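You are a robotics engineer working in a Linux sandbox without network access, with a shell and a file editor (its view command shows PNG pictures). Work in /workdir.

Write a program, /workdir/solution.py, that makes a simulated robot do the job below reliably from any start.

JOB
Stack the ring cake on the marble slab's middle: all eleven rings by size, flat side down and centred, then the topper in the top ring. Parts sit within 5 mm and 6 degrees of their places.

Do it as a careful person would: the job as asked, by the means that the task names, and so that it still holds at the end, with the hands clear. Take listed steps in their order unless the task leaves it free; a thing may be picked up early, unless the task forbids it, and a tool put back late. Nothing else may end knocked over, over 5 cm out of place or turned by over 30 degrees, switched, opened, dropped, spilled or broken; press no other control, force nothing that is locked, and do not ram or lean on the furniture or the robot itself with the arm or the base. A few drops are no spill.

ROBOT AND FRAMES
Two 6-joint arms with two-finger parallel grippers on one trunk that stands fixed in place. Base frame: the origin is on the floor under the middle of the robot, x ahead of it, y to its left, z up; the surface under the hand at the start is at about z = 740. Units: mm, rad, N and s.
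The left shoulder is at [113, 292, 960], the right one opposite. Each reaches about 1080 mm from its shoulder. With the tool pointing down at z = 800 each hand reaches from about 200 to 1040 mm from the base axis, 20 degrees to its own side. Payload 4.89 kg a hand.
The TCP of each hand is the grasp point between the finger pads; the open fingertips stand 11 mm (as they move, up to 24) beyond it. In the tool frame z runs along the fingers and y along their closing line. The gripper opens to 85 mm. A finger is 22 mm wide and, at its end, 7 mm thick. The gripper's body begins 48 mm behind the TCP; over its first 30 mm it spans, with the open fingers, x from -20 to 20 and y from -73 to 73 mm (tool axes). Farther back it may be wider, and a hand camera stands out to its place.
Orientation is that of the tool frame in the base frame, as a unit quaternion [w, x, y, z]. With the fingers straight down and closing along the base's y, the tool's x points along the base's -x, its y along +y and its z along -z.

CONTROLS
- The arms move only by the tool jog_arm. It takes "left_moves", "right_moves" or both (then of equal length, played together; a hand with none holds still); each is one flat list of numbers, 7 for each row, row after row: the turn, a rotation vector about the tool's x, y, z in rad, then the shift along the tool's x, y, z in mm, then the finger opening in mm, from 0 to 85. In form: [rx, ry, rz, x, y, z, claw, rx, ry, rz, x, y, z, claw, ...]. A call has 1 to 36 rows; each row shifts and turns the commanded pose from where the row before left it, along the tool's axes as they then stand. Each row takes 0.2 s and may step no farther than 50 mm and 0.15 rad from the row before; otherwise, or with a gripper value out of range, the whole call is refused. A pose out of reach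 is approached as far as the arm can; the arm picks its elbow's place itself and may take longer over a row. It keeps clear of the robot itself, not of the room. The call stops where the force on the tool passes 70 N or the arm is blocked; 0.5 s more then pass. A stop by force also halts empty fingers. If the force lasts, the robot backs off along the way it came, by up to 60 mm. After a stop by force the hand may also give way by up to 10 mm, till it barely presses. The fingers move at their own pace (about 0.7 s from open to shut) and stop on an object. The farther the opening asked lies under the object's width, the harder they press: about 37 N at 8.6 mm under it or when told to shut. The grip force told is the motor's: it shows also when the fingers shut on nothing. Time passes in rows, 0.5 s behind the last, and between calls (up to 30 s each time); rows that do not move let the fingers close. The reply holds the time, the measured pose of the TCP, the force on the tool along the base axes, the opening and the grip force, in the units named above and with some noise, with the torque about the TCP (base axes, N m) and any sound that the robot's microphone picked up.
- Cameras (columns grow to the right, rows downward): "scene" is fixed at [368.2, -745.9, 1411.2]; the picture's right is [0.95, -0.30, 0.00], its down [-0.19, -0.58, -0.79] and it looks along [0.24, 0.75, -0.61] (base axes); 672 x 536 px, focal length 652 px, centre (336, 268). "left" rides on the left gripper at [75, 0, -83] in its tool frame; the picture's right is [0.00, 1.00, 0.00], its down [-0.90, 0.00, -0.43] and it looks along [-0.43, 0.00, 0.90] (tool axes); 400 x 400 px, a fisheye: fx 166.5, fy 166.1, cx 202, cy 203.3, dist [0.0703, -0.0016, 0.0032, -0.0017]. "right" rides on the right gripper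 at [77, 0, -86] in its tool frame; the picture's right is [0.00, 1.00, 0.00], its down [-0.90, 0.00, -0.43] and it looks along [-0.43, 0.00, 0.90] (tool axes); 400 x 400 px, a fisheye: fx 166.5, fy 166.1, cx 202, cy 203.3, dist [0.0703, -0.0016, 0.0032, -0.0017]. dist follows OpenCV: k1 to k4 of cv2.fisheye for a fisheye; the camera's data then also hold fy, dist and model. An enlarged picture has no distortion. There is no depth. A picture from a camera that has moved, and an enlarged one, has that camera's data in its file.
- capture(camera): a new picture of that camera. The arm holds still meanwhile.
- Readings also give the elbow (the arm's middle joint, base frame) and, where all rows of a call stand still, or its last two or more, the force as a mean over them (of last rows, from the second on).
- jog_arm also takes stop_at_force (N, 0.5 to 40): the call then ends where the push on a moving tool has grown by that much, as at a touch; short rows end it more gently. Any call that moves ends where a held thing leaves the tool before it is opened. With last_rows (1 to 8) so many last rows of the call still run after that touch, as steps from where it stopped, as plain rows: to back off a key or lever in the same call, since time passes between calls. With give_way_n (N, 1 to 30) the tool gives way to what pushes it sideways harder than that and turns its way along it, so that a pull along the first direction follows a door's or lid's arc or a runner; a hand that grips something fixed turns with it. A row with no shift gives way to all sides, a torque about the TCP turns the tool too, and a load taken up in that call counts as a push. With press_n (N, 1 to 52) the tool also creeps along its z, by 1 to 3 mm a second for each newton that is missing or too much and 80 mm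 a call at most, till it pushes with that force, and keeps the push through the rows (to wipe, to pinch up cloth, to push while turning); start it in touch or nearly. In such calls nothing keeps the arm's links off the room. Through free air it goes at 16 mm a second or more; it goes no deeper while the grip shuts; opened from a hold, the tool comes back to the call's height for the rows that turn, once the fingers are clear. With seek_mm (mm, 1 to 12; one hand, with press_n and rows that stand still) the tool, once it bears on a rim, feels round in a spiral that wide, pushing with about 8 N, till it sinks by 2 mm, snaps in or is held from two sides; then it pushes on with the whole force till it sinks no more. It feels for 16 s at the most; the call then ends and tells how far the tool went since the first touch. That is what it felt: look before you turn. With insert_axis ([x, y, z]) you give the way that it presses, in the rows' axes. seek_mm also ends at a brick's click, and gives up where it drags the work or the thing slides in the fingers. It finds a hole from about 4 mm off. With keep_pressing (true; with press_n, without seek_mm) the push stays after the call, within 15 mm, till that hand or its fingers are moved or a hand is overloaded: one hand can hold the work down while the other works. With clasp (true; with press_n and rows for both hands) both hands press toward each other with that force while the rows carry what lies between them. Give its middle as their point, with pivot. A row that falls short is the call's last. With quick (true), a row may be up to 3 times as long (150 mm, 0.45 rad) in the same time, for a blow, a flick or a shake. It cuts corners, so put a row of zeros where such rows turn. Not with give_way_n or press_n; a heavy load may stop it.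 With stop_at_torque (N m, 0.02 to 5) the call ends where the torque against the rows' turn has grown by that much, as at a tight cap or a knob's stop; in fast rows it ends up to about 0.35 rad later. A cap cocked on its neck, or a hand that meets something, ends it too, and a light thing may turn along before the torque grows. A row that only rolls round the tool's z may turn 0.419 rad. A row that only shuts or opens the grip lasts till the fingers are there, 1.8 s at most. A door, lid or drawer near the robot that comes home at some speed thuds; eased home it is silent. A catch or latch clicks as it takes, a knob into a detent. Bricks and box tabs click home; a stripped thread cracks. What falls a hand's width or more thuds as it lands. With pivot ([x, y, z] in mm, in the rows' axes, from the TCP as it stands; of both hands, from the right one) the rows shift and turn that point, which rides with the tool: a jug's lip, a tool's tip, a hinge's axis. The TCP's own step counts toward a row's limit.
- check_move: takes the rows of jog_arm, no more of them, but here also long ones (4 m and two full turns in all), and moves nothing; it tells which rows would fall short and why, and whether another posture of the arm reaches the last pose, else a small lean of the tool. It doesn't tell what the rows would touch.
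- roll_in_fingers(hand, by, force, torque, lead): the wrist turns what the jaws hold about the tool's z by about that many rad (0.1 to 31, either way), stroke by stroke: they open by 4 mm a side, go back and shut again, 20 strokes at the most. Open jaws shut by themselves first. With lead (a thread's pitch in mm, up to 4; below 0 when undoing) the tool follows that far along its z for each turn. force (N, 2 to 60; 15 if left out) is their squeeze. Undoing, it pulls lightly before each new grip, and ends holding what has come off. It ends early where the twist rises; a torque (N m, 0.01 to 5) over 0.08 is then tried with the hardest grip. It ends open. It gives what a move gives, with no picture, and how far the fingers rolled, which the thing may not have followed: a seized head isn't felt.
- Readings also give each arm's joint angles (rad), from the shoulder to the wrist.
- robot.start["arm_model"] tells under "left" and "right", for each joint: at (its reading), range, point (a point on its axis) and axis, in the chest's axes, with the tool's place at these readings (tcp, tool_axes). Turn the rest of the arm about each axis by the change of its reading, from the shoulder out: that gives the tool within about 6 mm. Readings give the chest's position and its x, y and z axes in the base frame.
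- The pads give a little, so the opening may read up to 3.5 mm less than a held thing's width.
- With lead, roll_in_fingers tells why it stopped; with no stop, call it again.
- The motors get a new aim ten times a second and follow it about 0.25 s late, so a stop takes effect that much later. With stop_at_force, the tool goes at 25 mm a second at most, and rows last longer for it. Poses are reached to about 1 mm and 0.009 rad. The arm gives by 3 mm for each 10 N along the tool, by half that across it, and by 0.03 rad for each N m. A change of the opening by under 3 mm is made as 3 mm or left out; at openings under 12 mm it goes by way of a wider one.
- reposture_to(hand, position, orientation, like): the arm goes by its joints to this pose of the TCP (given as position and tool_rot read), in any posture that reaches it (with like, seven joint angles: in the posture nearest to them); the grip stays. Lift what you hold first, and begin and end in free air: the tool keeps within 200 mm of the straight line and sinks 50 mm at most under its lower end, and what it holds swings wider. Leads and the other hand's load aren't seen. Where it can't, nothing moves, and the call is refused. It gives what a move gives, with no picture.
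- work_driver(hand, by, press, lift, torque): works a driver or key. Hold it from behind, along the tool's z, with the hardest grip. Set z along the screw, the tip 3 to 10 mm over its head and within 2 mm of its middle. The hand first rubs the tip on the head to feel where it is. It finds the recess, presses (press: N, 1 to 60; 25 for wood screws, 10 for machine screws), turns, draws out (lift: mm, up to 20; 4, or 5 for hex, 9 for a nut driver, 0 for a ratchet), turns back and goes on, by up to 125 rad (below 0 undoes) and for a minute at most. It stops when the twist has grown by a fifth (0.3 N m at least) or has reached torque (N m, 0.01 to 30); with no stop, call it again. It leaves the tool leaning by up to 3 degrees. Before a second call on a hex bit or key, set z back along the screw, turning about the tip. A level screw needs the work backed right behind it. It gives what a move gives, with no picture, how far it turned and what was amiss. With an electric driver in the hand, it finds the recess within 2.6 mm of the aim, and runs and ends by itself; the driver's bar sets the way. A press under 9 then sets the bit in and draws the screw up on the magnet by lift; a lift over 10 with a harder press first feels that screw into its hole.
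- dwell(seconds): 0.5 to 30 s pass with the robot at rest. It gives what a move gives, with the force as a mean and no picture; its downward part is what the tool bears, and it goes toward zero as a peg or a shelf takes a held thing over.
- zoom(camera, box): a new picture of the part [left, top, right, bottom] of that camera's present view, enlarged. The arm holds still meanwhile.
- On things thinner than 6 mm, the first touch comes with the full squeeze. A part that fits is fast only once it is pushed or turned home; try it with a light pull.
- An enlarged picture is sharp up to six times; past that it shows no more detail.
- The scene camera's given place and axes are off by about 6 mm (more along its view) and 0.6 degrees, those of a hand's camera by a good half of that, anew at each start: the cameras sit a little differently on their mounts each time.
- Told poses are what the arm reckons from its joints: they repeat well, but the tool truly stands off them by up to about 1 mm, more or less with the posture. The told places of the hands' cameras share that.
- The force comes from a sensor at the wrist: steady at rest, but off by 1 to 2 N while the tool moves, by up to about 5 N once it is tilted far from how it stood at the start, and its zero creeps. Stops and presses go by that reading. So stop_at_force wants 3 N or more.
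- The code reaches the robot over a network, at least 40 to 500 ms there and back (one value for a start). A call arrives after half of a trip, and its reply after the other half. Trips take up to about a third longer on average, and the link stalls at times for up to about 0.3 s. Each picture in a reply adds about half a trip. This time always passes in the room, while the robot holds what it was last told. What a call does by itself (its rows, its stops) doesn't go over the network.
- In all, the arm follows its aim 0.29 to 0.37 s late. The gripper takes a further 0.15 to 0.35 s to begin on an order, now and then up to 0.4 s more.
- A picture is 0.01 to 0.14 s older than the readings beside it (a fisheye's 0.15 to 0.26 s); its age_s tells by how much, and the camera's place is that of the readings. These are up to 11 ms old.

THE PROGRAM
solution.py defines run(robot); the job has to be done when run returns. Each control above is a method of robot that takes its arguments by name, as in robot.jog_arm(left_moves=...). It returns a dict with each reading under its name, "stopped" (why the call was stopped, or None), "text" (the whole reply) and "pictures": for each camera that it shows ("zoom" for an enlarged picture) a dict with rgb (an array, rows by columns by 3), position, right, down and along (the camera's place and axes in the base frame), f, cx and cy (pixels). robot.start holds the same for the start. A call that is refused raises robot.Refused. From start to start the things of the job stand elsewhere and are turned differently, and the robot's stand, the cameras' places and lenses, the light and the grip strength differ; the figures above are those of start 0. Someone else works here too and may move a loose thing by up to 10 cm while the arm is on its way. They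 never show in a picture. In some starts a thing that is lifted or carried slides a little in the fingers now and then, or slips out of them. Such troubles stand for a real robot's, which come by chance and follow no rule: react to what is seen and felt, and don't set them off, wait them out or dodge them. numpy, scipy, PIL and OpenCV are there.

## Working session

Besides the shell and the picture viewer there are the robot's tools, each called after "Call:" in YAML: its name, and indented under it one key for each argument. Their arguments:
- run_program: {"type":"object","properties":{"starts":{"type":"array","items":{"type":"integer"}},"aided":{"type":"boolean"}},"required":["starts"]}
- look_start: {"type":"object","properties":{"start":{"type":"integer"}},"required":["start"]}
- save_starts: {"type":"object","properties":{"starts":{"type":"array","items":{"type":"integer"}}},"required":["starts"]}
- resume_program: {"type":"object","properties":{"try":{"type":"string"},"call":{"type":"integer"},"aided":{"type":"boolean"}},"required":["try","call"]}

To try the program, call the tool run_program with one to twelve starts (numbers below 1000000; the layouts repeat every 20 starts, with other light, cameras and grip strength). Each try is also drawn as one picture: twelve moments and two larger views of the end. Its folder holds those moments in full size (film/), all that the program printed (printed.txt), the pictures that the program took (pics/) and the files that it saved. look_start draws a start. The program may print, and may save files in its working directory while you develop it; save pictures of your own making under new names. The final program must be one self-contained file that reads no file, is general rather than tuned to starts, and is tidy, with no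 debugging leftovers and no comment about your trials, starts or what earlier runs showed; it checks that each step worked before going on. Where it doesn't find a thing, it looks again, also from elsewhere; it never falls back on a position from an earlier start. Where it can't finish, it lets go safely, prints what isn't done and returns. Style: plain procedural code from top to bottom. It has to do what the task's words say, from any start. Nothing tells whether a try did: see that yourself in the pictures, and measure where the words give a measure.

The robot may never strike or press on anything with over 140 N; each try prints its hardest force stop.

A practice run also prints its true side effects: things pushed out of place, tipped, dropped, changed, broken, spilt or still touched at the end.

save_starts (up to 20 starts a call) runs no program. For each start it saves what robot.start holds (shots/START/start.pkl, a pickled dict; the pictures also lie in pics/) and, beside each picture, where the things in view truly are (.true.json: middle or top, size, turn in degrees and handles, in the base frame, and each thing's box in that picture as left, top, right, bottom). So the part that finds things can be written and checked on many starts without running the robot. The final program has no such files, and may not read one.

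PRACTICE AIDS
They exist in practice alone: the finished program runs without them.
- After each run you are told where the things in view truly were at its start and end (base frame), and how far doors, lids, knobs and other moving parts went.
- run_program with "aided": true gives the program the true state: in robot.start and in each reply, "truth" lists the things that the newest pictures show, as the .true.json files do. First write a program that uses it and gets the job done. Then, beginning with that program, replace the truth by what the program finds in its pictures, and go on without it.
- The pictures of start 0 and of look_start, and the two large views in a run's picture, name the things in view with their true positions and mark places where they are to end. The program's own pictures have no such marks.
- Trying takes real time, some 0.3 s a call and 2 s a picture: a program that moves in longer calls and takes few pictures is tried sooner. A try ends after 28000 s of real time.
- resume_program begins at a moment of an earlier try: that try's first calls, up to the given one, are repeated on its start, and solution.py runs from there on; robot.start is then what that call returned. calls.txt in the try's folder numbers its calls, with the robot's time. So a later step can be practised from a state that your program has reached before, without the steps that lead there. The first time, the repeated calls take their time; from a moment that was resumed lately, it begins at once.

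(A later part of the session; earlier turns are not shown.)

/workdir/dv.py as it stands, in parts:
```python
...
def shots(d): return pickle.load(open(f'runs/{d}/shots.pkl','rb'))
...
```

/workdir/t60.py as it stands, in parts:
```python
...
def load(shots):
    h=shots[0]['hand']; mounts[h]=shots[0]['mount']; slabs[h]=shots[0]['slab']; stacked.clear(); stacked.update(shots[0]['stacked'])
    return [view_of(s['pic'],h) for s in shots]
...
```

View /workdir/runs/092_start229/film.png

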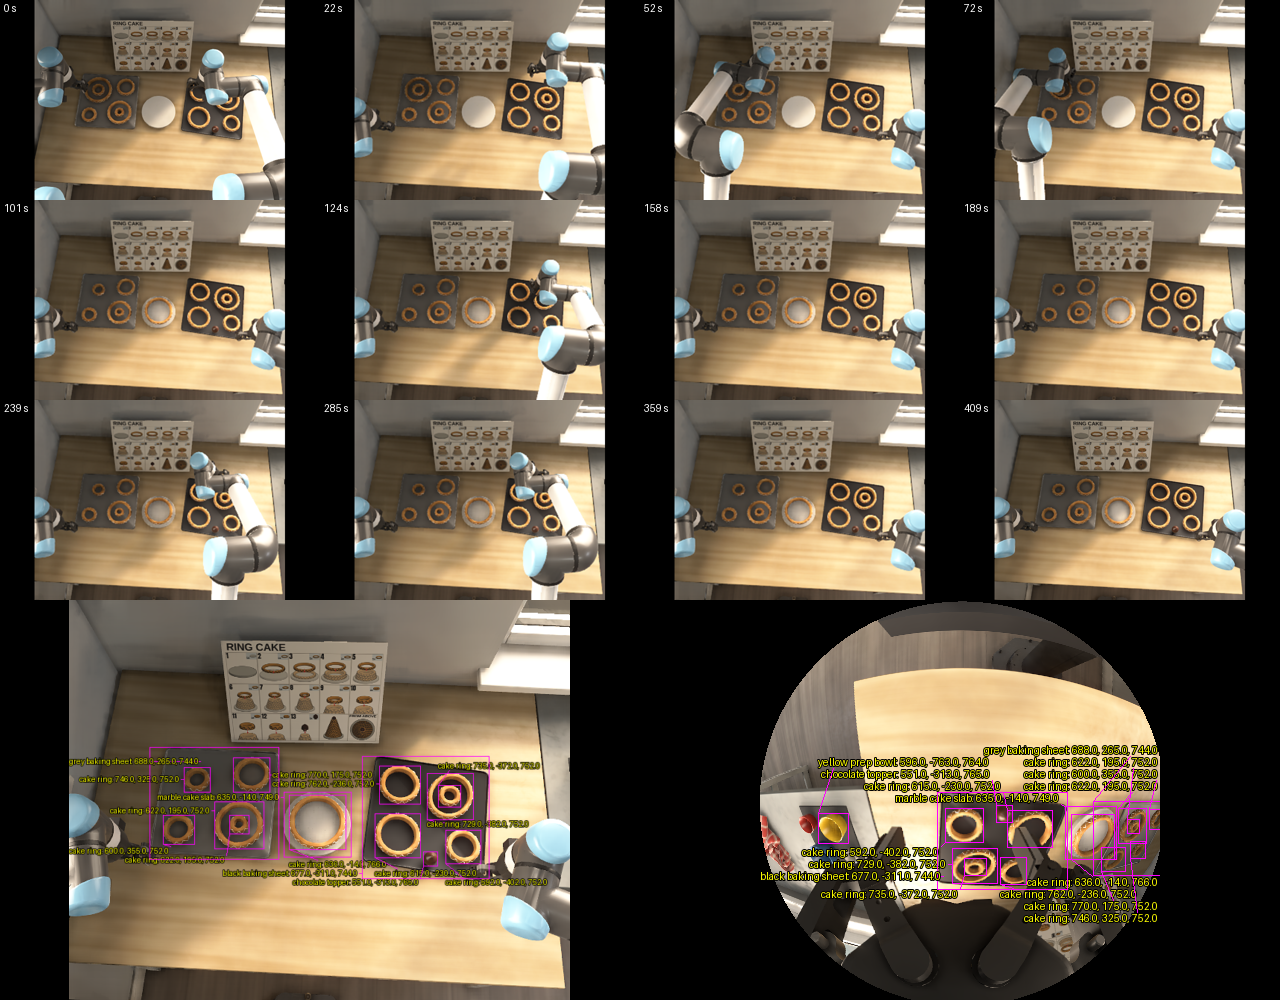

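```bash
cd /workdir; cat > t62.py <<'E'
import pickle,numpy as np,cv2
S=pickle.load(open('runs/092_start229/shots.pkl','rb'))
for i,s in enumerate(S[:30]): print(i,s['tag'],s['hand'],s['w'],s['F'])
E
python3 t62.py | tail -14; for r in runs/08[2-9]_* runs/092_*; do [ -f $r/log.txt ] && awk -v r=${r#runs/} '/^==/{s=$2} /squeeze/{o=o" | "s" "$2" "$3" "$4} /lifted/{if(s>=130) o=o" L:"$(NF-1)$NF} END{if(o!="")print r,o}' $r/log.txt; done | cut -c1-220 | tail -50
```

```text
16 look_at/view_stack left 85.3 0.1
17 look_at/look_aslant left 85.3 0.1
18 look_at/look_aslant left 85.3 0.0
19 look_at/inspect right 85.3 0.0
20 look_at/look_aslant right 85.3 0.0
21 look_at/look_aslant right 85.3 0.1
22 last right 26.0 0.1
23 look_at/inspect right 85.3 0.0
24 look_at/look_aslant right 85.3 0.1
25 look_at/look_aslant right 85.3 0.1
26 look_at/survey right 85.3 0.0
27 look_at/survey left 85.3 0.1
28 look_at/inspect right 85.3 0.0
29 look_at/inspect left 85.3 0.0
085_start103  |  FAILED in squeeze |  FAILED in squeeze |  FAILED in squeeze
085_start111  |  FAILED in squeeze |  FAILED in squeeze
085_start124  |  FAILED in squeeze |  FAILED in squeeze
087_start200  | 150 12.40 14.10 5.70 L:w14.1F5.1 | 140 12.40 14.10 5.20 L:w14.1F4.9 | 130 12.40 14.10 6.30 L:w13.5F5.8
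087_start201  | 150 12.40 14.13 6.90 L:w14.0F6.3 | 140 12.40 14.00 6.70 L:w14.0F5.5 | 130 12.40 14.00 6.00 L:w14.0F6.3
087_start202  | 150 12.40 14.50 7.20 | 150 11.65 13.80 8.20 L:w13.6F6.8 | 140 12.40 14.50 5.60 | 140 11.95 13.90 5.60 L:w13.9F5.6 | 130 12.40 14.50 5.70 L:w13.9F4.6
087_start203  | 150 12.40 14.00 7.70 L:w14.0F6.9 | 140 12.40 13.70 7.90 L:w13.7F7.8 | 130 12.40 13.70 8.00 L:w13.7F5.2
087_start204  | 150 12.40 13.90 7.20 L:w13.9F7.5 | 140 12.40 14.10 8.40 L:w14.5F6.0 | 130 12.40 13.90 9.20 L:w14.5F5.3
087_start205  | 150 12.40 14.50 6.00 | 150 11.65 14.20 6.60 | 150 11.35 13.63 8.80 L:w13.4F7.1 | 140 12.40 14.40 5.60 | 140 12.10 14.10 6.10 L:w14.1F5.6 | 130 12.40 14.20 6.60 L:w14.1F5.1
087_start206  | 150 12.40 14.53 5.60 | 150 11.60 14.13 6.80 L:w14.0F5.8 | 140 12.40 14.40 4.40 | 140 12.10 14.40 4.80 | 140 11.80 14.13 5.30 L:w14.0F4.7 | 130 12.40 14.53 5.20 L:w14.4F4.0
087_start207  | 150 12.40 14.10 7.30 L:w14.0F6.7 | 140 12.40 14.00 6.70 L:w14.0F6.8 | 130 12.40 14.10 7.50 L:w14.0F5.9
087_start208  | 150 12.40 13.60 7.10 L:w13.6F6.3 | 140 12.40 14.00 6.30 L:w13.6F5.6 | 130 12.40 14.00 6.70 L:w13.6F5.7
087_start209  | 150 12.40 14.50 6.40 | 150 11.65 14.10 7.50 L:w14.5F8.4 | 150 12.40 14.50 5.70 | 150 11.40 13.90 8.70 L:w13.6F7.9 | 140 12.40 14.50 6.10 | 140 11.95 14.10 7.00 L:w13.9F6.7 | 130 12.40 14.50 6.70 L:w14.5F5
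092_start210  | 150 12.40 14.00 7.50 L:w14.0F5.6 | 140 12.40 13.87 14.00 L:w14.0F4.6 | 130 12.40 13.73 6.40 L:w13.6F6.4
092_start213  | 150 12.40 13.90 9.10 L:w14.0F6.0 | 140 12.40 14.00 7.00 L:w14.0F6.8 | 130 12.40 13.70 7.90 L:w13.7F7.0
092_start222  | 150 12.40 14.17 6.80 | 150 12.15 14.00 6.70 L:w14.0F5.6 | 140 12.40 14.00 6.20 L:w14.0F5.9 | 130 12.40 14.17 7.10 L:w14.0F5.9
092_start224  | 150 12.40 14.20 6.40 | 150 12.10 14.20 6.30 | 150 11.80 13.97 7.10 L:w13.7F6.3 | 140 12.40 14.20 7.20 L:w14.1F5.5 | 130 12.40 14.10 5.90 L:w14.1F6.3
092_start225  | 150 12.40 14.10 6.80 L:w13.4F5.9 | 140 12.40 14.10 5.70 L:w14.1F5.0 | 130 12.40 14.40 5.60 L:w14.1F4.4
092_start229  | 150 12.40 13.60 14.90 L:w13.6F6.9 | 140 12.40 16.13 13.50 L:w12.7F0.1
```

```bash
cd /workdir; cat exp_sq2.py; sed -n 1,40p runs/092_start229/calls.txt | cut -c1-100 | tail -5; grep -n "dwell" runs/092_start229/calls.txt | head -12 | cut -c1-200
```

```text
import numpy as np
H='right'
def run(robot):
    def jog(rows):
        return robot.jog_arm(**{H+'_moves':[float(v) for row in rows for v in row]})
    def s(r): return '%.1f/%.1f%s'%(r[H+'_gripper_width'],r[H+'_finger_force'],'!' if r['stopped'] else '')
    for seq in ([16.2,15.8,15.4,15.0,14.6,14.2,13.8,13.4,13.0,12.6],[15.6,14.6,13.6,12.6],[12.6,12.2,11.8,11.2,12.0,13.0,14.0]):
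        jog([[0]*6+[20.2]]); out=[]
        for c in seq:
            r=jog([[0,0,0,0,0,0.01,c]]*3); out.append('%.1f: %s %s'%(c,s(r),s(robot.dwell(seconds=1.0))))
        print(' | '.join(out))
36 70.6 s dwell
37 71.8 s dwell
38 74.2 s jog_arm
39 74.4 s capture
40 80.4 s jog_arm
35:35 69.4 s dwell
36:36 70.6 s dwell
37:37 71.8 s dwell
63:63 125.6 s dwell
64:64 126.8 s dwell
65:65 128.0 s dwell
```

```bash
cd /workdir; cat > t62.py <<'E'
import pickle,numpy as np,cv2
S=pickle.load(open('runs/092_start229/shots.pkl','rb'))
T=[cv2.resize(S[i]['pic']['rgb'],(440,440)) for i in (19,22,23,24)]
cv2.imwrite('/tmp/a.png',np.vstack([np.hstack(T[:2]),np.hstack(T[2:])])[...,::-1])
E
python3 t62.py; sed -n 56,70p runs/092_start229/calls.txt; cat rs.py
```

```text
56 112.2 s zoom
57 116.1 s jog_arm
58 116.3 s capture
59 117.5 s jog_arm
60 120.5 s jog_arm
61 122.2 s jog_arm
62 124.3 s jog_arm
63 125.6 s dwell
64 126.8 s dwell
65 128.0 s dwell
66 129.5 s jog_arm
67 130.9 s jog_arm
68 133.9 s jog_arm
69 134.1 s zoom
70 137.5 s jog_arm
"""rs.py run shot-tag-index  ->  prints python that restores the program's state (dev only)"""
import pickle,sys,numpy as np
S=pickle.load(open(f'runs/{sys.argv[1]}/shots.pkl','rb'))
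if len(sys.argv)<3:
    print(' '.join(f"{i}:{s['tag'].split('/')[-1][:9]}" for i,s in enumerate(S))); sys.exit()
k=int(sys.argv[2]); print("def restore(robot):\n    readings.update(robot.start)")
for h in ('left','right'):
    s=[s for s in S[:k+1] if s['hand']==h][-1]
    print(f"    mounts['{h}']=np.array({s['mount'].tolist()}); slabs['{h}']=np.array({s['slab'].tolist()})")
    print(f"    aims['{h}']=(*measured_pose('{h}'),85.0)")
s=S[k]; h=s['hand']
print(f"    aims['{h}']=(np.array({s['aim'][0].tolist()}),np.array({s['aim'][1].tolist()}),{s['aim'][2]})")
print("    stacked.update({"+','.join(f"{d}:np.array({v.tolist()})" for d,v in s['stacked'].items())+"})")
print("""def tell(robot, tag, sizes):
    learn(robot.capture(camera='scene')); m=np.array(TRUTH['marble']['centre'])
    print(tag, '; '.join('%d %s y%d t%d'%(d,np.array(TRUTH[d]['centre'])-m,TRUTH[d]['yaw'],TRUTH[d]['tilt']) for d in sizes))""")
```

View /tmp/a.png

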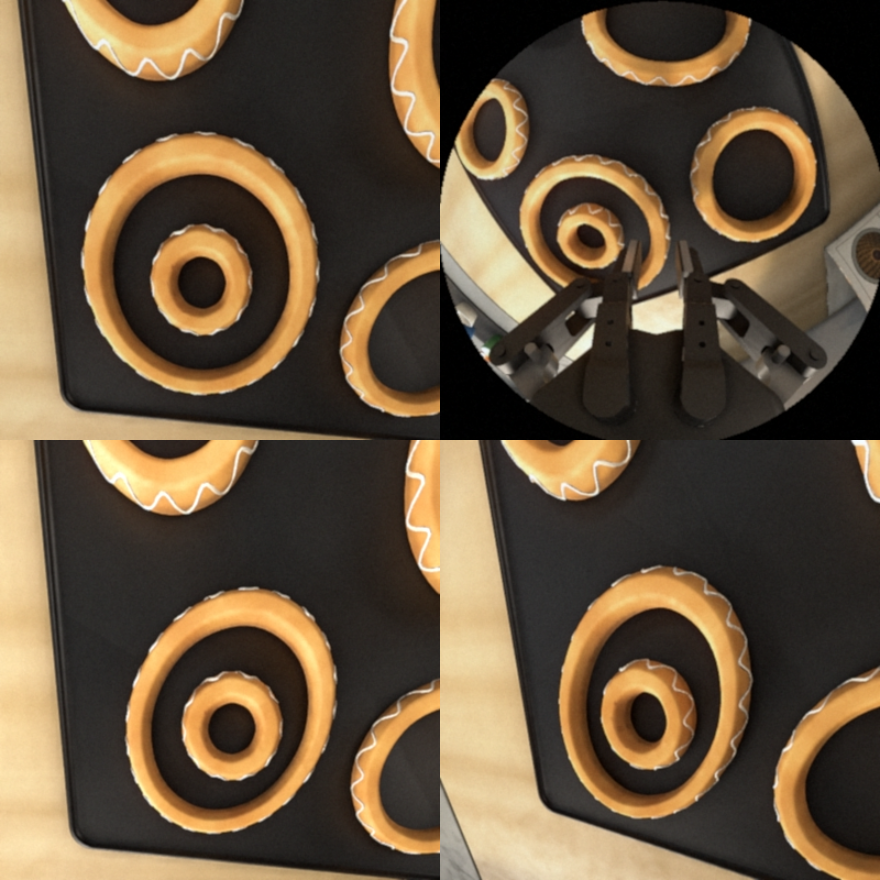

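```bash
cd /workdir; ls -d runs/0[6-9]* | awk -F'[/_]' '{a[$2]=a[$2]" "$3} END{for(k in a)print k,a[k]}' | sort | cut -c1-200; cat exp_sq.py exp_lv.py; for r in runs/07[0-9]_* runs/08[0-6]_*; do if [ -s $r/printed.txt ]; then echo "## $r"; grep -v "^The cake\|^Not " $r/printed.txt | head -4 | cut -c1-260; fi; done | head -120
```

```text
060  start111
061  start111
062  start111
063  start114 start115 start116
064  start116
065  start116
066  start116
067  start114 start115 start116 start117
068  start117 start118 start119 start120 start121 start122 start123 start124 start125 start126
069  start124
070  start124
071  start124
072  start124
073  start124
074  start124
075  start124
076  start124
077  start124 start125
078  start124
079  start125
080  start124
081  start103 start111 start113 start114 start124
082  start103 start111 start124
083  start124
084  start124
085  start103 start111 start124 start125
086  start124
087  start200 start201 start202 start203 start204 start205 start206 start207 start208 start209
088  start204
089  start204
090  start204
091  start201 start210 start215
092  start210 start213 start222 start224 start225 start229
import numpy as np
H='right'
LEVELS=[12.2]*20+[12.0]*15+[12.4]*20
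def run(robot):
    def jog(rows):
        r=robot.jog_arm(**{H+'_moves':[float(v) for row in rows for v in row]}); return r
    last=None
    for c in LEVELS:
        rs=[jog([[0]*6+[20.2]]+[[0]*6+[c]]*4)]+[robot.dwell(seconds=1.0) for _ in range(2)]
        w=np.array([r[H+'_gripper_width'] for r in rs]); F=np.array([r[H+'_finger_force'] for r in rs])
        if c!=last: print('\n',c,end=': ')
        last=c
        print('%.1f/%.1f'%(w[1:].mean(),F[1:].mean()),end=' ')
        if np.ptp(w)>1.0 or F.max()>12 or F[1:].mean()<2.5: print('BOOM',w,F); break

LEVEL_FOR = {150: 11.4, 140: 11.6, 130: 11.8}
CYCLES = 2
NOW = {}
def squeeze(robot, hand, grip):
    c = LEVEL_FOR[NOW['size']]
    for i in range(CYCLES):
        move(robot, hand, [leg(opening=grip["near"]), leg(opening=c)])
        rs = [dict(readings)] + [robot.dwell(seconds=0.5) for _ in range(6)]
        w = np.array([r[hand + '_gripper_width'] for r in rs]); F = np.array([r[hand + '_finger_force'] for r in rs])
        boom = np.ptp(w[1:]) > 1.0 or F[1:].max() > 12 or w.max() > 16.5 or F[0] > 20
        log('  cycle', NOW['size'], c, w, F)
        print('%.1f/%.1f%s' % (w[-3:].mean(), F[-3:].mean(), '!' * int(boom)), end=' ')
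        if boom: break
def build_cake(robot):
    for hand in ("right", "left"):
        move(robot, hand, [leg(opening=0.0)]); r = robot.dwell(seconds=1.0); print(r[hand + '_finger_force'], end=' ')
        calibrate(robot, hand)
        survey(robot, hand, slabs[hand][:2] + (40, SIDE[hand] * 290))
    for size in (150, 140, 130):
        NOW['size'] = size; print('\n', size, end=': ')
        found = locate(robot, size); hand = found[0]['hand']
        held = take_up(robot, size, found)
        print('held' if held is not None else 'NOT', end=' ')
        if held is not None: put_back(robot, hand)
        view = look_at(robot, hand, found[1], 216, 80)
        print('wider %.1f' % (fit_part([view], size, found[1])[2] - fit_part([found[0]], size, found[1])[2]), end='')
    print()
## runs/070_start124

 13.8: 14.9/3.5 14.3/5.1 14.3/0.9 BOOM [24.  14.3 14.3 14.3 14.3] [1.5 1.5 0.6 0.5 1. ]
## runs/071_start124

 12.6: 13.5/7.2 13.9/4.9 13.5/7.5 13.9/4.8 14.5/14.0 BOOM [13.5 12.7 14.9 13.2 17.3] [ 7.8 40.7  7.   6.4  1.8]
## runs/072_start124

 12.6 (19.2/1.5): 13.5/5.5 13.5/6.1 13.4/3.5 BOOM [12.7 14.  13.2 13.2 13.2] [40.1  5.8  3.5  2.3  2.3]
## runs/073_start124
centre [-3.16502421e-02 -6.15988898e+01  2.75265854e-01]

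 up: 14.0/6.5 14.0/5.8 14.0/6.1 14.0/6.7 14.3/4.3 14.0/6.5 14.0/4.5 14.0/7.0 14.0/5.8 13.8/6.8 18.1/1.0 BOOM 13.2 [14.  22.7 13.5] [7.6 0.1 1.9]
## runs/074_start124
centre [-3.16502421e-02 -6.15988898e+01  2.75265854e-01]

 ph22: 14.0/6.0 13.5/7.2 14.0/5.8 14.0/5.7 14.2/4.5 14.0/5.2 14.2/3.2 BOOM 13.2 [12.4 14.3 14. ] [40.2  3.6  2.9]
## runs/075_start124
0 None [([698.0, -270.0, 752.0], [140.0, 140.0, 16.0], 0), ([698.0, -271.0, 752.0], [60.0, 60.0, 16.0], 0)]
1 None [([698.0, -270.0, 752.0], [140.0, 140.0, 16.0], 0), ([698.0, -271.0, 752.0], [60.0, 60.0, 16.0], 0)]
2 None [([698.0, -270.0, 752.0], [140.0, 140.0, 16.0], 0), ([699.0, -270.0, 752.0], [60.0, 60.0, 16.0], 0)]
3 None [([698.0, -270.0, 752.0], [140.0, 140.0, 16.0], 0), ([700.0, -269.0, 752.0], [60.0, 60.0, 16.0], 0)]
## runs/076_start124

 12.2: 13.8/6.9 13.5/7.7 13.3/8.3 13.5/5.7 13.2/7.8 13.2/8.0 13.2/7.8 13.2/7.5 13.5/5.0 13.5/6.7 13.2/7.5 13.5/5.5 13.5/6.6 13.2/7.8 13.5/6.2 13.5/6.5 13.5/6.1 13.3/4.6 13.5/5.2 13.2/7.3 
 12.0: 13.2/7.0 13.2/7.5 13.2/7.5 12.7/12.6 BOOM [13.2 13.5 11.9] [ 6.1  6.7 18.5]
## runs/077_start124
20.2: 20.8/0.0 20.8/0.1 | 13.0: 12.7/0.1 12.7/0.0 | 20.2: 20.8/0.1 20.8/0.0 | 13.0: 12.7/0.2 12.7/0.2 | 20.2: 20.8/0.1 20.8/0.0 | 13.0: 12.7/0.0 12.7/0.0 | 20.2: 20.8/0.0 20.8/0.0 | 13.0: 12.7/0.0 12.7/0.0 | 20.2: 20.8/0.0 20.8/0.1 | 13.0: 12.7/0.1 12.7/0.0
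30.0: 29.7/0.1 29.7/0.1 | 13.0: 12.7/0.1 12.7/0.0 | 40.0: 39.7/0.0 39.7/0.1 | 13.0: 12.7/0.1 12.7/0.1 | 60.0: 60.5/0.1 60.5/0.1 | 13.0: 13.2/0.1 13.2/0.1 | 17.0: 17.3/0.0 17.3/0.1 | 13.0: 13.2/0.0 13.2/0.0 | 16.2: 15.9/0.1 15.9/0.0 | 13.0: 13.2/0.1 13.2/0.1
12.5: 13.2/0.0 13.2/0.0 | 13.0: 13.2/0.1 13.2/0.1 | 14.0: 13.2/0.0 13.2/0.0 | 15.0: 15.9/0.0 15.9/0.1 | 14.0: 13.2/0.0 13.2/0.1 | 12.0: 13.2/0.2 13.2/0.0 | 11.5: 13.2/0.0 13.2/0.0 | 11.0: 10.8/0.0 10.8/0.2 | 8.0: 7.3/0.1 7.3/0.0 | 5.0: 4.9/0.1 4.9/0.1 | 2.0: 1
20.0: 20.0/0.1 20.0/0.1 | 19.0: 20.0/0.1 20.0/0.0 | 18.0: 16.7/0.0 16.7/0.0 | 17.0: 16.7/0.0 16.7/0.0 | 19.0: 20.0/0.1 20.0/0.1 | 21.0: 20.0/0.1 20.0/0.0 | 23.0: 22.7/0.0 22.7/0.1 | 25.0: 25.9/0.0 25.9/0.0
## runs/077_start125
20.2: 20.0/0.1 20.0/0.1 | 13.0: 12.8/0.0 12.8/0.1 | 20.2: 20.0/0.1 20.0/0.0 | 13.0: 12.8/0.0 12.8/0.0 | 20.2: 20.0/0.0 20.0/0.1 | 13.0: 12.8/0.1 12.8/0.1 | 20.2: 20.0/0.0 20.0/0.1 | 13.0: 12.8/0.0 12.8/0.0 | 20.2: 20.0/0.0 20.0/0.1 | 13.0: 12.8/0.0 12.8/0.0
30.0: 30.1/0.0 30.1/0.0 | 13.0: 12.8/0.0 12.8/0.0 | 40.0: 40.0/0.2 40.0/0.1 | 13.0: 12.8/0.1 12.8/0.0 | 60.0: 60.5/0.1 60.5/0.1 | 13.0: 13.1/0.0 13.1/0.2 | 17.0: 17.3/0.2 17.3/0.0 | 13.0: 13.1/0.0 13.1/0.0 | 16.2: 16.0/0.0 16.0/0.1 | 13.0: 13.1/0.1 13.1/0.0
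12.5: 13.1/0.1 13.1/0.1 | 13.0: 13.1/0.2 13.1/0.2 | 14.0: 13.1/0.1 13.1/0.1 | 15.0: 13.1/0.0 13.1/0.1 | 14.0: 13.1/0.0 13.1/0.1 | 12.0: 13.1/0.0 13.1/0.1 | 11.5: 13.1/0.0 13.1/0.1 | 11.0: 11.2/0.2 11.2/0.1 | 8.0: 7.9/0.1 7.9/0.1 | 5.0: 5.2/0.0 5.2/0.1 | 2.0: 1
20.0: 20.0/0.1 20.0/0.1 | 19.0: 20.0/0.1 20.0/0.0 | 18.0: 16.7/0.0 16.7/0.1 | 17.0: 16.7/0.2 16.7/0.1 | 19.0: 20.0/0.2 20.0/0.0 | 21.0: 20.0/0.1 20.0/0.1 | 23.0: 22.9/0.1 22.9/0.0 | 25.0: 25.9/0.0 25.9/0.1
## runs/078_start124
1 14.0/6.9 14.0/6.5 14.0/7.1 | 14.9/14.3 14.0/6.2 14.0/5.3 | 14.9/13.4 14.0/6.6 14.0/7.0 | 14.9/14.3 14.0/5.8 14.0/5.6 | 14.9/13.4 14.0/6.0 14.0/6.3 | 14.9/13.3 14.0/6.3 14.0/6.3
2 14.0/6.2 14.0/5.6 14.0/5.9 | 14.0/5.5 14.0/5.7 14.0/5.6 | 14.0/5.8 14.0/5.7 14.0/6.2 | 14.0/7.1 14.0/6.3 14.0/7.1 | 14.3/11.5 14.0/6.3 14.0/6.2 | 14.3/12.3 14.0/6.3 14.0/7.0
3 14.0/5.9 14.0/6.0 14.0/6.0 | 14.0/5.6 14.0/5.5 14.0/5.8 | 14.0/6.5 14.0/6.6 14.0/5.7 | 14.0/6.2 14.0/6.1 14.0/6.5 | 14.0/11.0 14.0/6.7 14.0/6.8 | 14.0/6.5 14.0/6.3 14.0/5.7
4 14.0/5.9 14.0/6.0 14.0/6.0 | 14.0/5.9 14.0/6.0 14.0/5.8 | 13.5/3.6 22.7/0.0 13.5/3.4 | 14.0/4.9 13.5/3.3 13.2/2.5 | 13.2/5.9 12.7/4.3 12.7/4.2 | 13.5/3.9 13.5/2.4 13.5/1.8
## runs/079_start125
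14.8 1 16.4/3.6 16.0/3.2 15.7/2.1 | 16.4/3.9 16.0/2.1 15.7/2.4 | 16.4/3.8 16.0/2.5 15.7/2.0 | 16.4/4.0 16.0/2.8 15.7/2.4
14.8 2 16.4/3.7 15.7/2.8 15.7/2.3 | 16.0/3.6 15.7/2.1 15.7/1.8 | 16.4/3.5 15.7/2.1 15.7/2.0 | 16.0/3.5 15.7/2.6 15.7/1.9
14.4 1 16.4/5.1 15.7/3.8 15.1/2.3 | 16.4/4.8 15.7/3.6 15.1/2.2 | 16.4/4.2 15.7/3.0 15.7/2.0 | 16.4/3.6 15.7/2.7 15.7/2.4
14.4 2 16.0/5.0 15.7/3.4 15.1/2.3 | 16.0/3.9 15.7/2.6 15.1/1.9 | 16.0/3.4 15.7/3.0 15.7/2.3 | 16.0/2.9 15.7/2.7 15.7/2.3
## runs/080_start124
same 15.9/1.3!4 13.5/2.0 13.2/1.0 13.2/1.3 | 16.7/1.7!4 13.5/1.5 13.5/1.3 13.2/1.6 | 22.4/0.8!4 13.2/2.4 13.2/2.3 13.2/1.9 | 22.7/0.1!4 22.7/0.1 13.5/3.9 13.2/2.7 | 22.7/0.1!4 13.5/1.9 13.5/0.8 13.5/1.0 | 13.2/2.8 13.2/1.7 13.2/2.5 13.2/1.7 | 22.7/0.0!4 14.0/4
up 13.2/3.1 13.2/2.1 13.2/1.8 13.2/1.4 | 14.3/0.1 14.3/0.1 14.3/0.1 14.3/0.1 | 13.2/3.3 13.2/2.5 13.2/2.1 13.2/1.6 | 12.7/5.8 15.1/0.0 15.1/0.1 15.1/0.0 | 14.3/0.3 14.3/0.7 14.3/0.5 14.3/0.2 | 14.3/0.3 14.3/0.4 14.3/0.1 14.3/0.3 | 12.7/5.6 15.1/0.0 15.1/0.1 15
down 12.4/4.2 21.3/0.2 21.6/0.0!1 12.7/4.4 | 12.4/6.5 11.9/4.2 11.9/4.5 11.9/3.9 | 12.4/6.6 11.9/4.6 11.9/4.4 11.9/4.3 | 12.4/6.7 11.9/4.5 11.9/4.0 11.6/3.7 | 12.4/6.7 11.9/4.8 11.6/4.2 11.9/4.6 | 12.4/6.5 11.9/4.4 11.6/3.8 11.6/4.1 | 12.4/6.1 11.9/4.4 11.9/4.
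same 13.2/1.5 13.2/1.6 13.2/1.2 13.2/1.2 | 13.5/1.3 13.2/1.2 13.2/1.1 13.2/0.6 | 13.5/1.0 13.5/1.0 13.5/0.4 13.5/0.4 | 13.2/2.4 12.7/1.7 12.7/1.8 12.7/2.2 | 13.2/1.3 13.2/1.7 13.2/1.3 13.2/1.4 | 13.5/1.0 13.2/0.6 13.2/0.4 13.2/1.1 | 13.2/2.7 12.7/1.1 12.7/1.6 
## runs/081_start103
30.3 32.0 
 150: 13.6/6.9 13.6/7.4 13.7/5.1 13.6/6.8 13.7/5.3! NOT wider 4.5
 140: 13.7/1.8! NOT wider 4.6
 130: 13.6/5.6 13.6/4.7 13.6/4.7 13.6/4.8 13.2/5.2! held wider -7.0
## runs/081_start111
27.4 29.8 
 150: 13.7/6.4 13.7/5.9 13.7/6.5 13.7/6.5 13.7/6.2 held wider -1.3
 140: 13.7/4.6 13.7/4.4 13.3/6.0 16.2/3.8! NOT wider 3.1
 130: 13.7/6.5 14.0/4.6 13.7/6.4 13.7/6.4 13.7/5.6 held wider -0.9
## runs/081_start113
32.8 31.8 
 150: 14.0/7.0 14.0/7.3 13.6/8.7 13.6/8.5 13.6/8.7 held wider -0.3
 140: 13.9/8.2 14.0/8.5 14.0/7.9 13.6/7.9 13.9/8.8 held wider -0.1
 130: 14.0/7.5 13.9/6.6 13.6/7.8 13.6/8.0 13.6/8.1 held wider -0.7
## runs/081_start114
25.6 27.8 
 150: 14.3/6.1 14.1/6.0 14.1/6.4 14.0/6.8 14.1/6.4 held wider -0.0
 140: 14.4/5.5 14.0/6.2 14.0/6.7 14.0/6.6 14.0/5.9 held wider -0.0
 130: 14.4/6.1 14.0/6.0 14.0/6.4 14.0/6.1 14.4/5.8 held wider -0.1
## runs/081_start124
30.7 31.9 
 150: 13.5/7.5 13.5/5.4 14.0/5.4 13.5/6.3 13.4/8.1 held wider -1.5
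 140: 14.0/5.5 13.5/6.6 13.5/7.6 13.5/7.1 13.5/5.6 held wider -1.2
 130: 13.5/6.5 13.5/7.1 13.5/5.3 13.5/7.4 13.5/5.5 held wider -1.1
## runs/082_start103
30.3 30.8 
 150: 12.8/7.7 12.8/7.0 held wider -4.7
 140: 12.8/6.2 12.8/6.7 held wider -3.4
 130: 13.2/6.2 13.2/4.9 held wider -5.6
## runs/082_start111
27.4 18.9 
 150: 13.0/7.2! held wider -3.5
 140: 12.5/7.0 13.0/4.9 held wider -5.8
 130: 13.3/6.7 13.3/7.2 held wider -3.2
## runs/082_start124
30.7 32.4 
 150: 12.7/6.8 12.7/8.1 held wider -5.8
 140: 13.2/7.2 12.7/8.2 held wider -2.7
 130: 13.2/7.4 13.2/6.8 held wider -2.6
## runs/083_start124
16.2: 16.5/1.9 16.5/1.2 | 15.8: 16.5/0.6 15.9/0.9 | 15.4: 15.9/1.1 15.9/0.7 | 15.0: 24.8/0.1! 15.7/1.3 | 14.6: 15.1/1.2 15.1/1.6 | 14.2: 19.7/1.2! 14.3/1.9 | 13.8: 14.3/1.1 14.3/1.7 | 13.4: 14.3/1.8 14.3/1.4 | 13.0: 22.4/1.4! 13.5/2.2 | 12.6: 13.2/2.2 13.2/1.8
15.6: 15.1/0.0 15.1/0.1 | 14.6: 15.1/0.0 15.1/0.0 | 13.6: 15.1/0.0 15.1/0.1 | 12.6: 13.5/4.5 13.2/2.2
12.6: 13.5/2.5! 13.5/1.2 | 12.2: 13.5/1.7 13.5/0.9 | 11.8: 13.5/7.5! 12.7/4.1 | 11.2: 13.5/7.9! 11.9/6.6 | 12.0: 11.9/5.6 11.9/5.3 | 13.0: 11.9/6.0 11.9/6.1 | 14.0: 14.9/0.0 14.9/0.0
## runs/084_start124
z785.6 w14.0/0.1 f[-0.1, 0.0, 0.4]
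z783.5 w14.0/0.1 f[-0.1, 0.2, 0.7]
z781.2 w14.0/0.1 f[0.0, 0.5, 0.4]
z779.6 w14.0/0.0 f[-0.1, 0.2, 0.2]
## runs/085_start103
30.3 32.0 
 150: w0 12.8 -0.7:21.6/0.1/11 NOT wider -0.1
 140: w0 12.8 -0.5:13.6/2.2/2 NOT wider 3.9
 130: w0 12.8 -0.1:14.8/7.6/16 NOT wider 2.2
## runs/085_start111
27.4 18.9 
 150: w0 13.3 -0.4:15.8/15.0/-0 NOT wider -1.1
 140: w0 13.0 -0.8:14.0/8.2/15 NOT wider 3.0
 130: w0 13.0 -0.5:14.0/16.2/15 NOT wider 3.9
## runs/085_start124
30.7 31.9 
 150: w0 13.2 -0.5:12.4/14.0/18 NOT wider 4.2
 140: w0 12.7 -0.6:14.0/6.9/17 NOT wider 10.8
 130: w0 13.2 0.0:14.3/8.6/0 held w13.2/4.5 tilt 1 wider -3.5
## runs/085_start125
15.4 14.8 
 150: w0 13.1 0.3:14.8/5.1/5 NOT wider 0.1
 140: w0 13.1 0.5:14.4/4.5/4 NOT wider 0.2
 130: w0 13.1 0.3:14.4/4.7/5 held w14.4/4.1 tilt 2 wider -0.1
```

```bash
cd /workdir; ls runs/086_start124 runs/090_start204; for r in 086_start124 088_start204 089_start204 090_start204; do echo "## $r"; head -30 runs/$r/printed.txt | cut -c1-220; done; head -c 1500 exp_push.py; echo; for i in 1 2 3 4 5 6 7 8 9 10 11 12 13 14 15 16; do echo "--probe$i: $(wc -l < probe$i.py) $(grep -m2 '#\|"""' probe$i.py | tr '\n' ' ' | cut -c1-200)"; done
```

```text
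runs/086_start124:
calls.txt
film
film.png
pics
printed.txt
solution.py

runs/090_start204:
calls.txt
film
film.png
pics
printed.txt
solution.py
## 086_start124
z768.3 w20.0/0.1 f[-0.1, -0.2, 0.4]
clock: 132.2
left_position: [449.4, 379.8, 999.7]
left_tool_rot: [0.002, 0.0, 1.0, 0.001]
left_ft_force: [-0.1, -0.5, 0.4]
left_mean force: [0.11, -0.28, 0.38]
left_moment: [0.09, -0.02, 0.01]
left_gripper_width: 85.3
left_finger_force: 0.1
left_joint angles: [-0.246, -0.244, 0.0, 2.155, 1.915, 1.573, -0.246]
left_elbow: [-38.0, 388.0, 1372.1]
right_position: [745.2, -230.9, 768.8]
right_tool_rot: [0.002, 0.378, 0.926, -0.001]
right_ft_force: [-0.1, -0.1, 0.4]
right_mean force: [-0.05, 0.0, 0.64]
right_moment: [0.02, -0.02, 0.0]
right_gripper_width: 16.7
right_finger_force: 0.1
right_joint angles: [0.08, 0.777, 0.0, 1.496, 2.274, 1.574, 0.855]
right_elbow: [356.0, -389.0, 1263.1]
chest position: [-0.1, 0.0, 960.0]
chest axes: [[1.0, 0.0, 0.0], [0.0, 1.0, 0.0], [0.0, 0.0, 1.0]]
fingers rolled: -0.105
strokes: 1
z768.8 w16.7/0.0 f[-0.1, 0.1, 0.4]
z768.8 w16.7/0.0 f[0.0, 0.0, 0.4]
z768.8 w16.7/0.1 f[0.4, 0.1, 0.2]
z768.8 w16.7/0.1 f[0.1, -0.1, 0.4]
z768.8 w16.7/0.0 f[0.2, 0.1, 0.2]
z768.8 w16.7/0.1 f[0.2, 0.2, 0.6]
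## 088_start204
{'left_joint angles': [-0.248, -0.241, 0.0, 2.143, 1.901, 1.569, -0.246], 'left_elbow': [-36.0, 388.0, 1372.9], 'right_joint angles': [0.948, 0.7, 0.0, 1.098, 1.735, 2.32, 0.97], 'right_elbow': [214.0, -193.9, 1284.9]}
every row is in reach
None ['clock: 771.9', 'right_position: [518.7, 26.1, 1021.3]', 'right_tool_rot: [0.283, -0.002, 0.931, -0.233]', 'right_ft_force: [-0.4, 2.3, 1.6]', 'right_moment: [-0.13, 0.11, -0.14]', 'right_gripper_width: 85.2', 'rig
None [518.5, -113.7, 1022.7]
## 089_start204
[ 521.68118648  166.21124189 1014.03907665]
every row is in reach
[[ 0.000e+00  0.000e+00  0.000e+00  0.000e+00  0.000e+00  0.000e+00
   8.500e+01]
 [-3.000e-02  4.000e-02  0.000e+00  9.790e+00 -3.508e+01  1.491e+01
   8.500e+01]
 [-3.000e-02  4.000e-02  0.000e+00  9.200e+00 -3.558e+01  1.409e+01
   8.500e+01]
 [-3.000e-02  4.000e-02  0.000e+00  8.650e+00 -3.605e+01  1.322e+01
   8.500e+01]
 [-3.000e-02  4.000e-02  0.000e+00  8.130e+00 -3.648e+01  1.232e+01
   8.500e+01]
 [-3.000e-02  4.000e-02  0.000e+00  7.640e+00 -3.689e+01  1.138e+01
   8.500e+01]
 [-3.000e-02  4.000e-02  0.000e+00  7.200e+00 -3.726e+01  1.041e+01
   8.500e+01]
 [-3.000e-02  4.000e-02  0.000e+00  6.800e+00 -3.760e+01  9.420e+00
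   8.500e+01]
 [-3.000e-02  4.000e-02  0.000e+00  6.430e+00 -3.791e+01  8.390e+00
   8.500e+01]
 [-3.000e-02  4.000e-02  0.000e+00  6.110e+00 -3.818e+01  7.340e+00
   8.500e+01]
 [-3.000e-02  4.000e-02  0.000e+00  5.840e+00 -3.841e+01  6.270e+00
   8.500e+01]
 [-3.000e-02  4.000e-02  0.000e+00  5.600e+00 -3.861e+01  5.180e+00
   8.500e+01]
 [-3.000e-02  4.000e-02  0.000e+00  5.410e+00 -3.877e+01  4.080e+00
   8.500e+01]
 [-3.000e-02  4.000e-02  0.000e+00  5.270e+00 -3.889e+01  2.970e+00
   8.500e+01]
## 090_start204
right hand would fall short: row 1 (row 1: the arm would meet the other arm; short by 13.0 mm and 0.0 rad; another posture of the arm reaches the last pose)
[[0.0, 0.0, 0.0, -10.872, -9.156, -15.405, 85.0], [-0.13, 0.0, 0.039, 3.222, -21.962, 10.778, 85.0], [-0.13, 0.0, 0.039, 2.345, -23.278, 7.842, 85.0]] 12.0
None ['clock: 770.0', 'right_position: [519.2, 166.5, 1021.6]', 'right_tool_rot: [0.283, -0.001, 0.93, -0.234]', 'right_ft_force: [0.0, 2.0, 1.3]', 'right_moment: [-0.1, 0.11, -0.14]', 'right_gripper_width: 85.2', 'right
def pos(size): return np.array([*np.subtract(TRUTH[size]['centre'],TRUTH['marble']['centre'])[:2],0.0])
def push(robot,hand,size,frm,to,how,opening):
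    outward=(frm-to)/np.linalg.norm(frm-to); run_up=np.linalg.norm(frm-to)+7; give=0.015*size
    if how=='side':
        distance=np.sqrt(size**2-opening**2)/2+FINGER_HALF_WIDTH; axes=axes_along(np.cross(UP,outward))
    else:
        distance=(size-opening)/2; axes=axes_along(outward)
    touch=place_of(hand,size)+to+distance*outward+(4+tip_reach(opening))*UP
    start=touch+run_up*outward; above=np.array([*start[:2],stack_top()+55])
    move(robot,hand,[leg(above,axes,opening)]+pause(1))
    a=move(robot,hand,[leg(start,step=5)],stop_at_force=4)
    b=a or move(robot,hand,[leg(touch-give*outward,step=2),leg()],stop_at_force=6)
    clear=aims[hand][0]+4*outward
    move(robot,hand,[leg(clear),leg([*clear[:2],above[2]],step=15)])
    learn(robot.capture(camera='scene'))
    return 'D' if a else 'P' if b else ''
def run(robot):
    restore(robot); hand='left'; learn(robot.capture(camera='scene'))
    rng=np.random.default_rng(SEED)
    move(robot,hand,way_to(hand,slabs[hand]+120*UP,pointing_down()))
    out=[]
    for k in range(N):
        if np.linalg.norm(pos(130)-pos(140))>3:
            size,to=130,pos(140); 
        else:
            size=140
            while True:
                to=np.array([*rng.uniform(-8,8,2),0])
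                if 6<np.linalg.norm(to-pos(140))<max(14,np.linalg.norm(pos(140))): break
        before={
--probe1: 50 
--probe2: 23 
--probe3: 29 
--probe4: 27 
--probe5: 50 
--probe6: 53 
--probe7: 28 
--probe8: 34 
--probe9: 47 
--probe10: 50 
--probe11: 50 
--probe12: 47 
--probe13: 60     """steps: list of (dict hand->(position, axes, opening), step)""" 
--probe14: 9 
--probe15: 29 
--probe16: 18 
```

```bash
cd /workdir; grep -l clasp probe*.py runs/0*/solution.py 2>/dev/null; cat probe13.py; for r in $(grep -l "clasp\|def both\|steps: list" runs/0*/solution.py); do d=$(dirname $r); echo "## $d"; head -40 $d/printed.txt | cut -c1-200; done
```

```text
probe13.py
runs/035_start2/solution.py
def move2(robot, steps, **options):
    """steps: list of (dict hand->(position, axes, opening), step)"""
    rows = {h: [] for h in SIDE}; cur = dict(aims)
    for goals, step in steps:
        G = {}
        for h in SIDE:
            g = goals.get(h, (None, None, None)); G[h] = tuple(c if x is None else x for x, c in zip(g, cur[h]))
        spins = {h: Rotation.from_matrix(cur[h][1].T @ G[h][1]).as_rotvec() for h in SIDE}
        n = int(np.ceil(max([1] + [np.linalg.norm(G[h][0] - cur[h][0]) / step - 1e-6 for h in SIDE] + [np.linalg.norm(spins[h]) / .14 for h in SIDE])))
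        for h in SIDE:
            p, a, _ = cur[h]
            for _ in range(n):
                rows[h].append([float(v) for v in (*(spins[h] / n), *(a.T @ (G[h][0] - p) / n), G[h][2])]); a = a @ turn(spins[h] / n)
            cur[h] = G[h]
    for f in range(0, len(rows['left']), 36):
        readings.update(robot.jog_arm(**{h + '_moves': sum(rows[h][f:f + 36], []) for h in SIDE}, **options))
        if readings['stopped']:
            for h in SIDE: aims[h] = (*measured_pose(h), cur[h][2])
            return readings['stopped']
    aims.update(cur)
def shift(v, step): return ({h: (CUR[h] + v, None, None) for h in SIDE}, step)
CUR = {}
def trial(robot, d):
    t = TRUTH[d]; C = np.array([*t['centre'][:2], 744.]); near = 'left' if C[1] > 0 else 'right'; far = 'right' if near == 'left' else 'left'
    u = C - (60, 420 * SIDE[far], 744); log(d, 'distance', np.linalg.norm(u)); u /= np.linalg.norm(u)
    inward = {far: u, near: -u}; tilt = {far: np.radians(25), near: np.radians(8)}; OP = 30; pose = {}
    for h in SIDE:
        ax = turn(tilt[h] * np.cross(-UP, inward[h])) @ pointing_down(np.arctan2(u[1], u[0]))
        side = ax[:, 0] * np.sign(ax[:, 0] @ inward[h])
        corner = C - inward[h] * (np.sqrt(d * d / 4 - 15 ** 2) + 6) + 22 * np.sin(tilt[h]) * UP
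        pose[h] = (corner - 11 * side - tip_reach(OP) * ax[:, 2], ax)
    log('up', move2(robot, [({h: (np.array([*aims[h][0][:2], 900]), None, None) for h in SIDE}, 40), ({h: (pose[h][0] + 130 * UP, pose[h][1], OP) for h in SIDE}, 40), ({h: (pose[h][0] + 22 * UP, None, None) for h in SIDE}, 25), ({}, 1), ({}, 1)]),
        [measured_pose(h)[0] - aims[h][0] for h in SIDE], [readings[h + '_joint angles'] for h in SIDE])
    for h in SIDE: snap(robot, h, tag='hover')
    for h in SIDE:
        st = move(robot, h, [leg(pose[h][0] - 5 * UP, step=2), leg()], stop_at_force=4)
        log(h, 'floor', st is not None, aims[h][0] - pose[h][0]); move(robot, h, [leg(aims[h][0] + 0.7 * UP), leg(), leg()])
    def forces():
        readings.update(robot.dwell(seconds=0.6)); return {h: np.array(readings[h + '_ft_force']) for h in SIDE}
    f0 = forces(); base = {h: aims[h][0] for h in SIDE}
    def rd():
        f = forces(); return ' '.join('%s in %.1f z %.1f w%.1f/%.1f' % (h[0], -(f[h] - f0[h]) @ inward[h], (f[h] - f0[h])[2], readings[h + '_gripper_width'], readings[h + '_finger_force']) for h in SIDE), max(-(f[h] - f0[h]) @ inward[h] for h in SIDE)
    for k in (4, 5, 6, 6.5, 7, 7.5, 8, 8.5, 9, 10, 11, 12, 14, 16):
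        st = move2(robot, [({h: (base[h] + k * inward[h], None, None) for h in SIDE}, 2), ({}, 1)])
        o, F = rd(); log('  k', k, st, o)
        if F > 3.2: break
    snap(robot, near, tag='clasp'); CUR.update({h: aims[h][0] for h in SIDE})
    for name, steps in (('lift', [shift(4 * UP, 4), shift(35 * UP, 10)]), ('about', [shift(35 * UP + (-60, -60 * SIDE[near], 0), 20), shift(35 * UP, 20)]), ('high', [shift(90 * UP, 20), shift(35 * UP, 20)])):
        st = move2(robot, steps + [({}, 1)] * 2); snap(robot, near, tag=name); t = TRUTH[d]
        log(' ', name, st, rd()[0], np.array(t['centre']) - C - 43 * UP, t['tilt'], t['size'])
    move2(robot, [shift(7 * UP, 10), shift(1 * UP, 2), ({}, 1), ({h: (base[h] + UP, None, None) for h in SIDE}, 3), ({h: (base[h] + 100 * UP, None, None) for h in SIDE}, 20)])
    snap(robot, near); log('  after', np.array(TRUTH[d]['centre']) - C)
    move2(robot, [({h: (np.array([500, 300 * SIDE[h], 950.]), pointing_down(), None) for h in SIDE}, 40)])
def run(robot):
    learn(robot.start); robot = Spy(robot); readings.update(robot.start)
    for hand in SIDE:
        aims[hand] = (*measured_pose(hand), 85.0); mounts[hand] = np.zeros(6)
    for hand in SIDE: look_down(robot, hand, (600, SIDE[hand] * 290), 1080)
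    for d in (130, 150, 140): trial(robot, d)
    pickle.dump(SHOTS, open('shots.pkl', 'wb'))
## runs/035_start2
```

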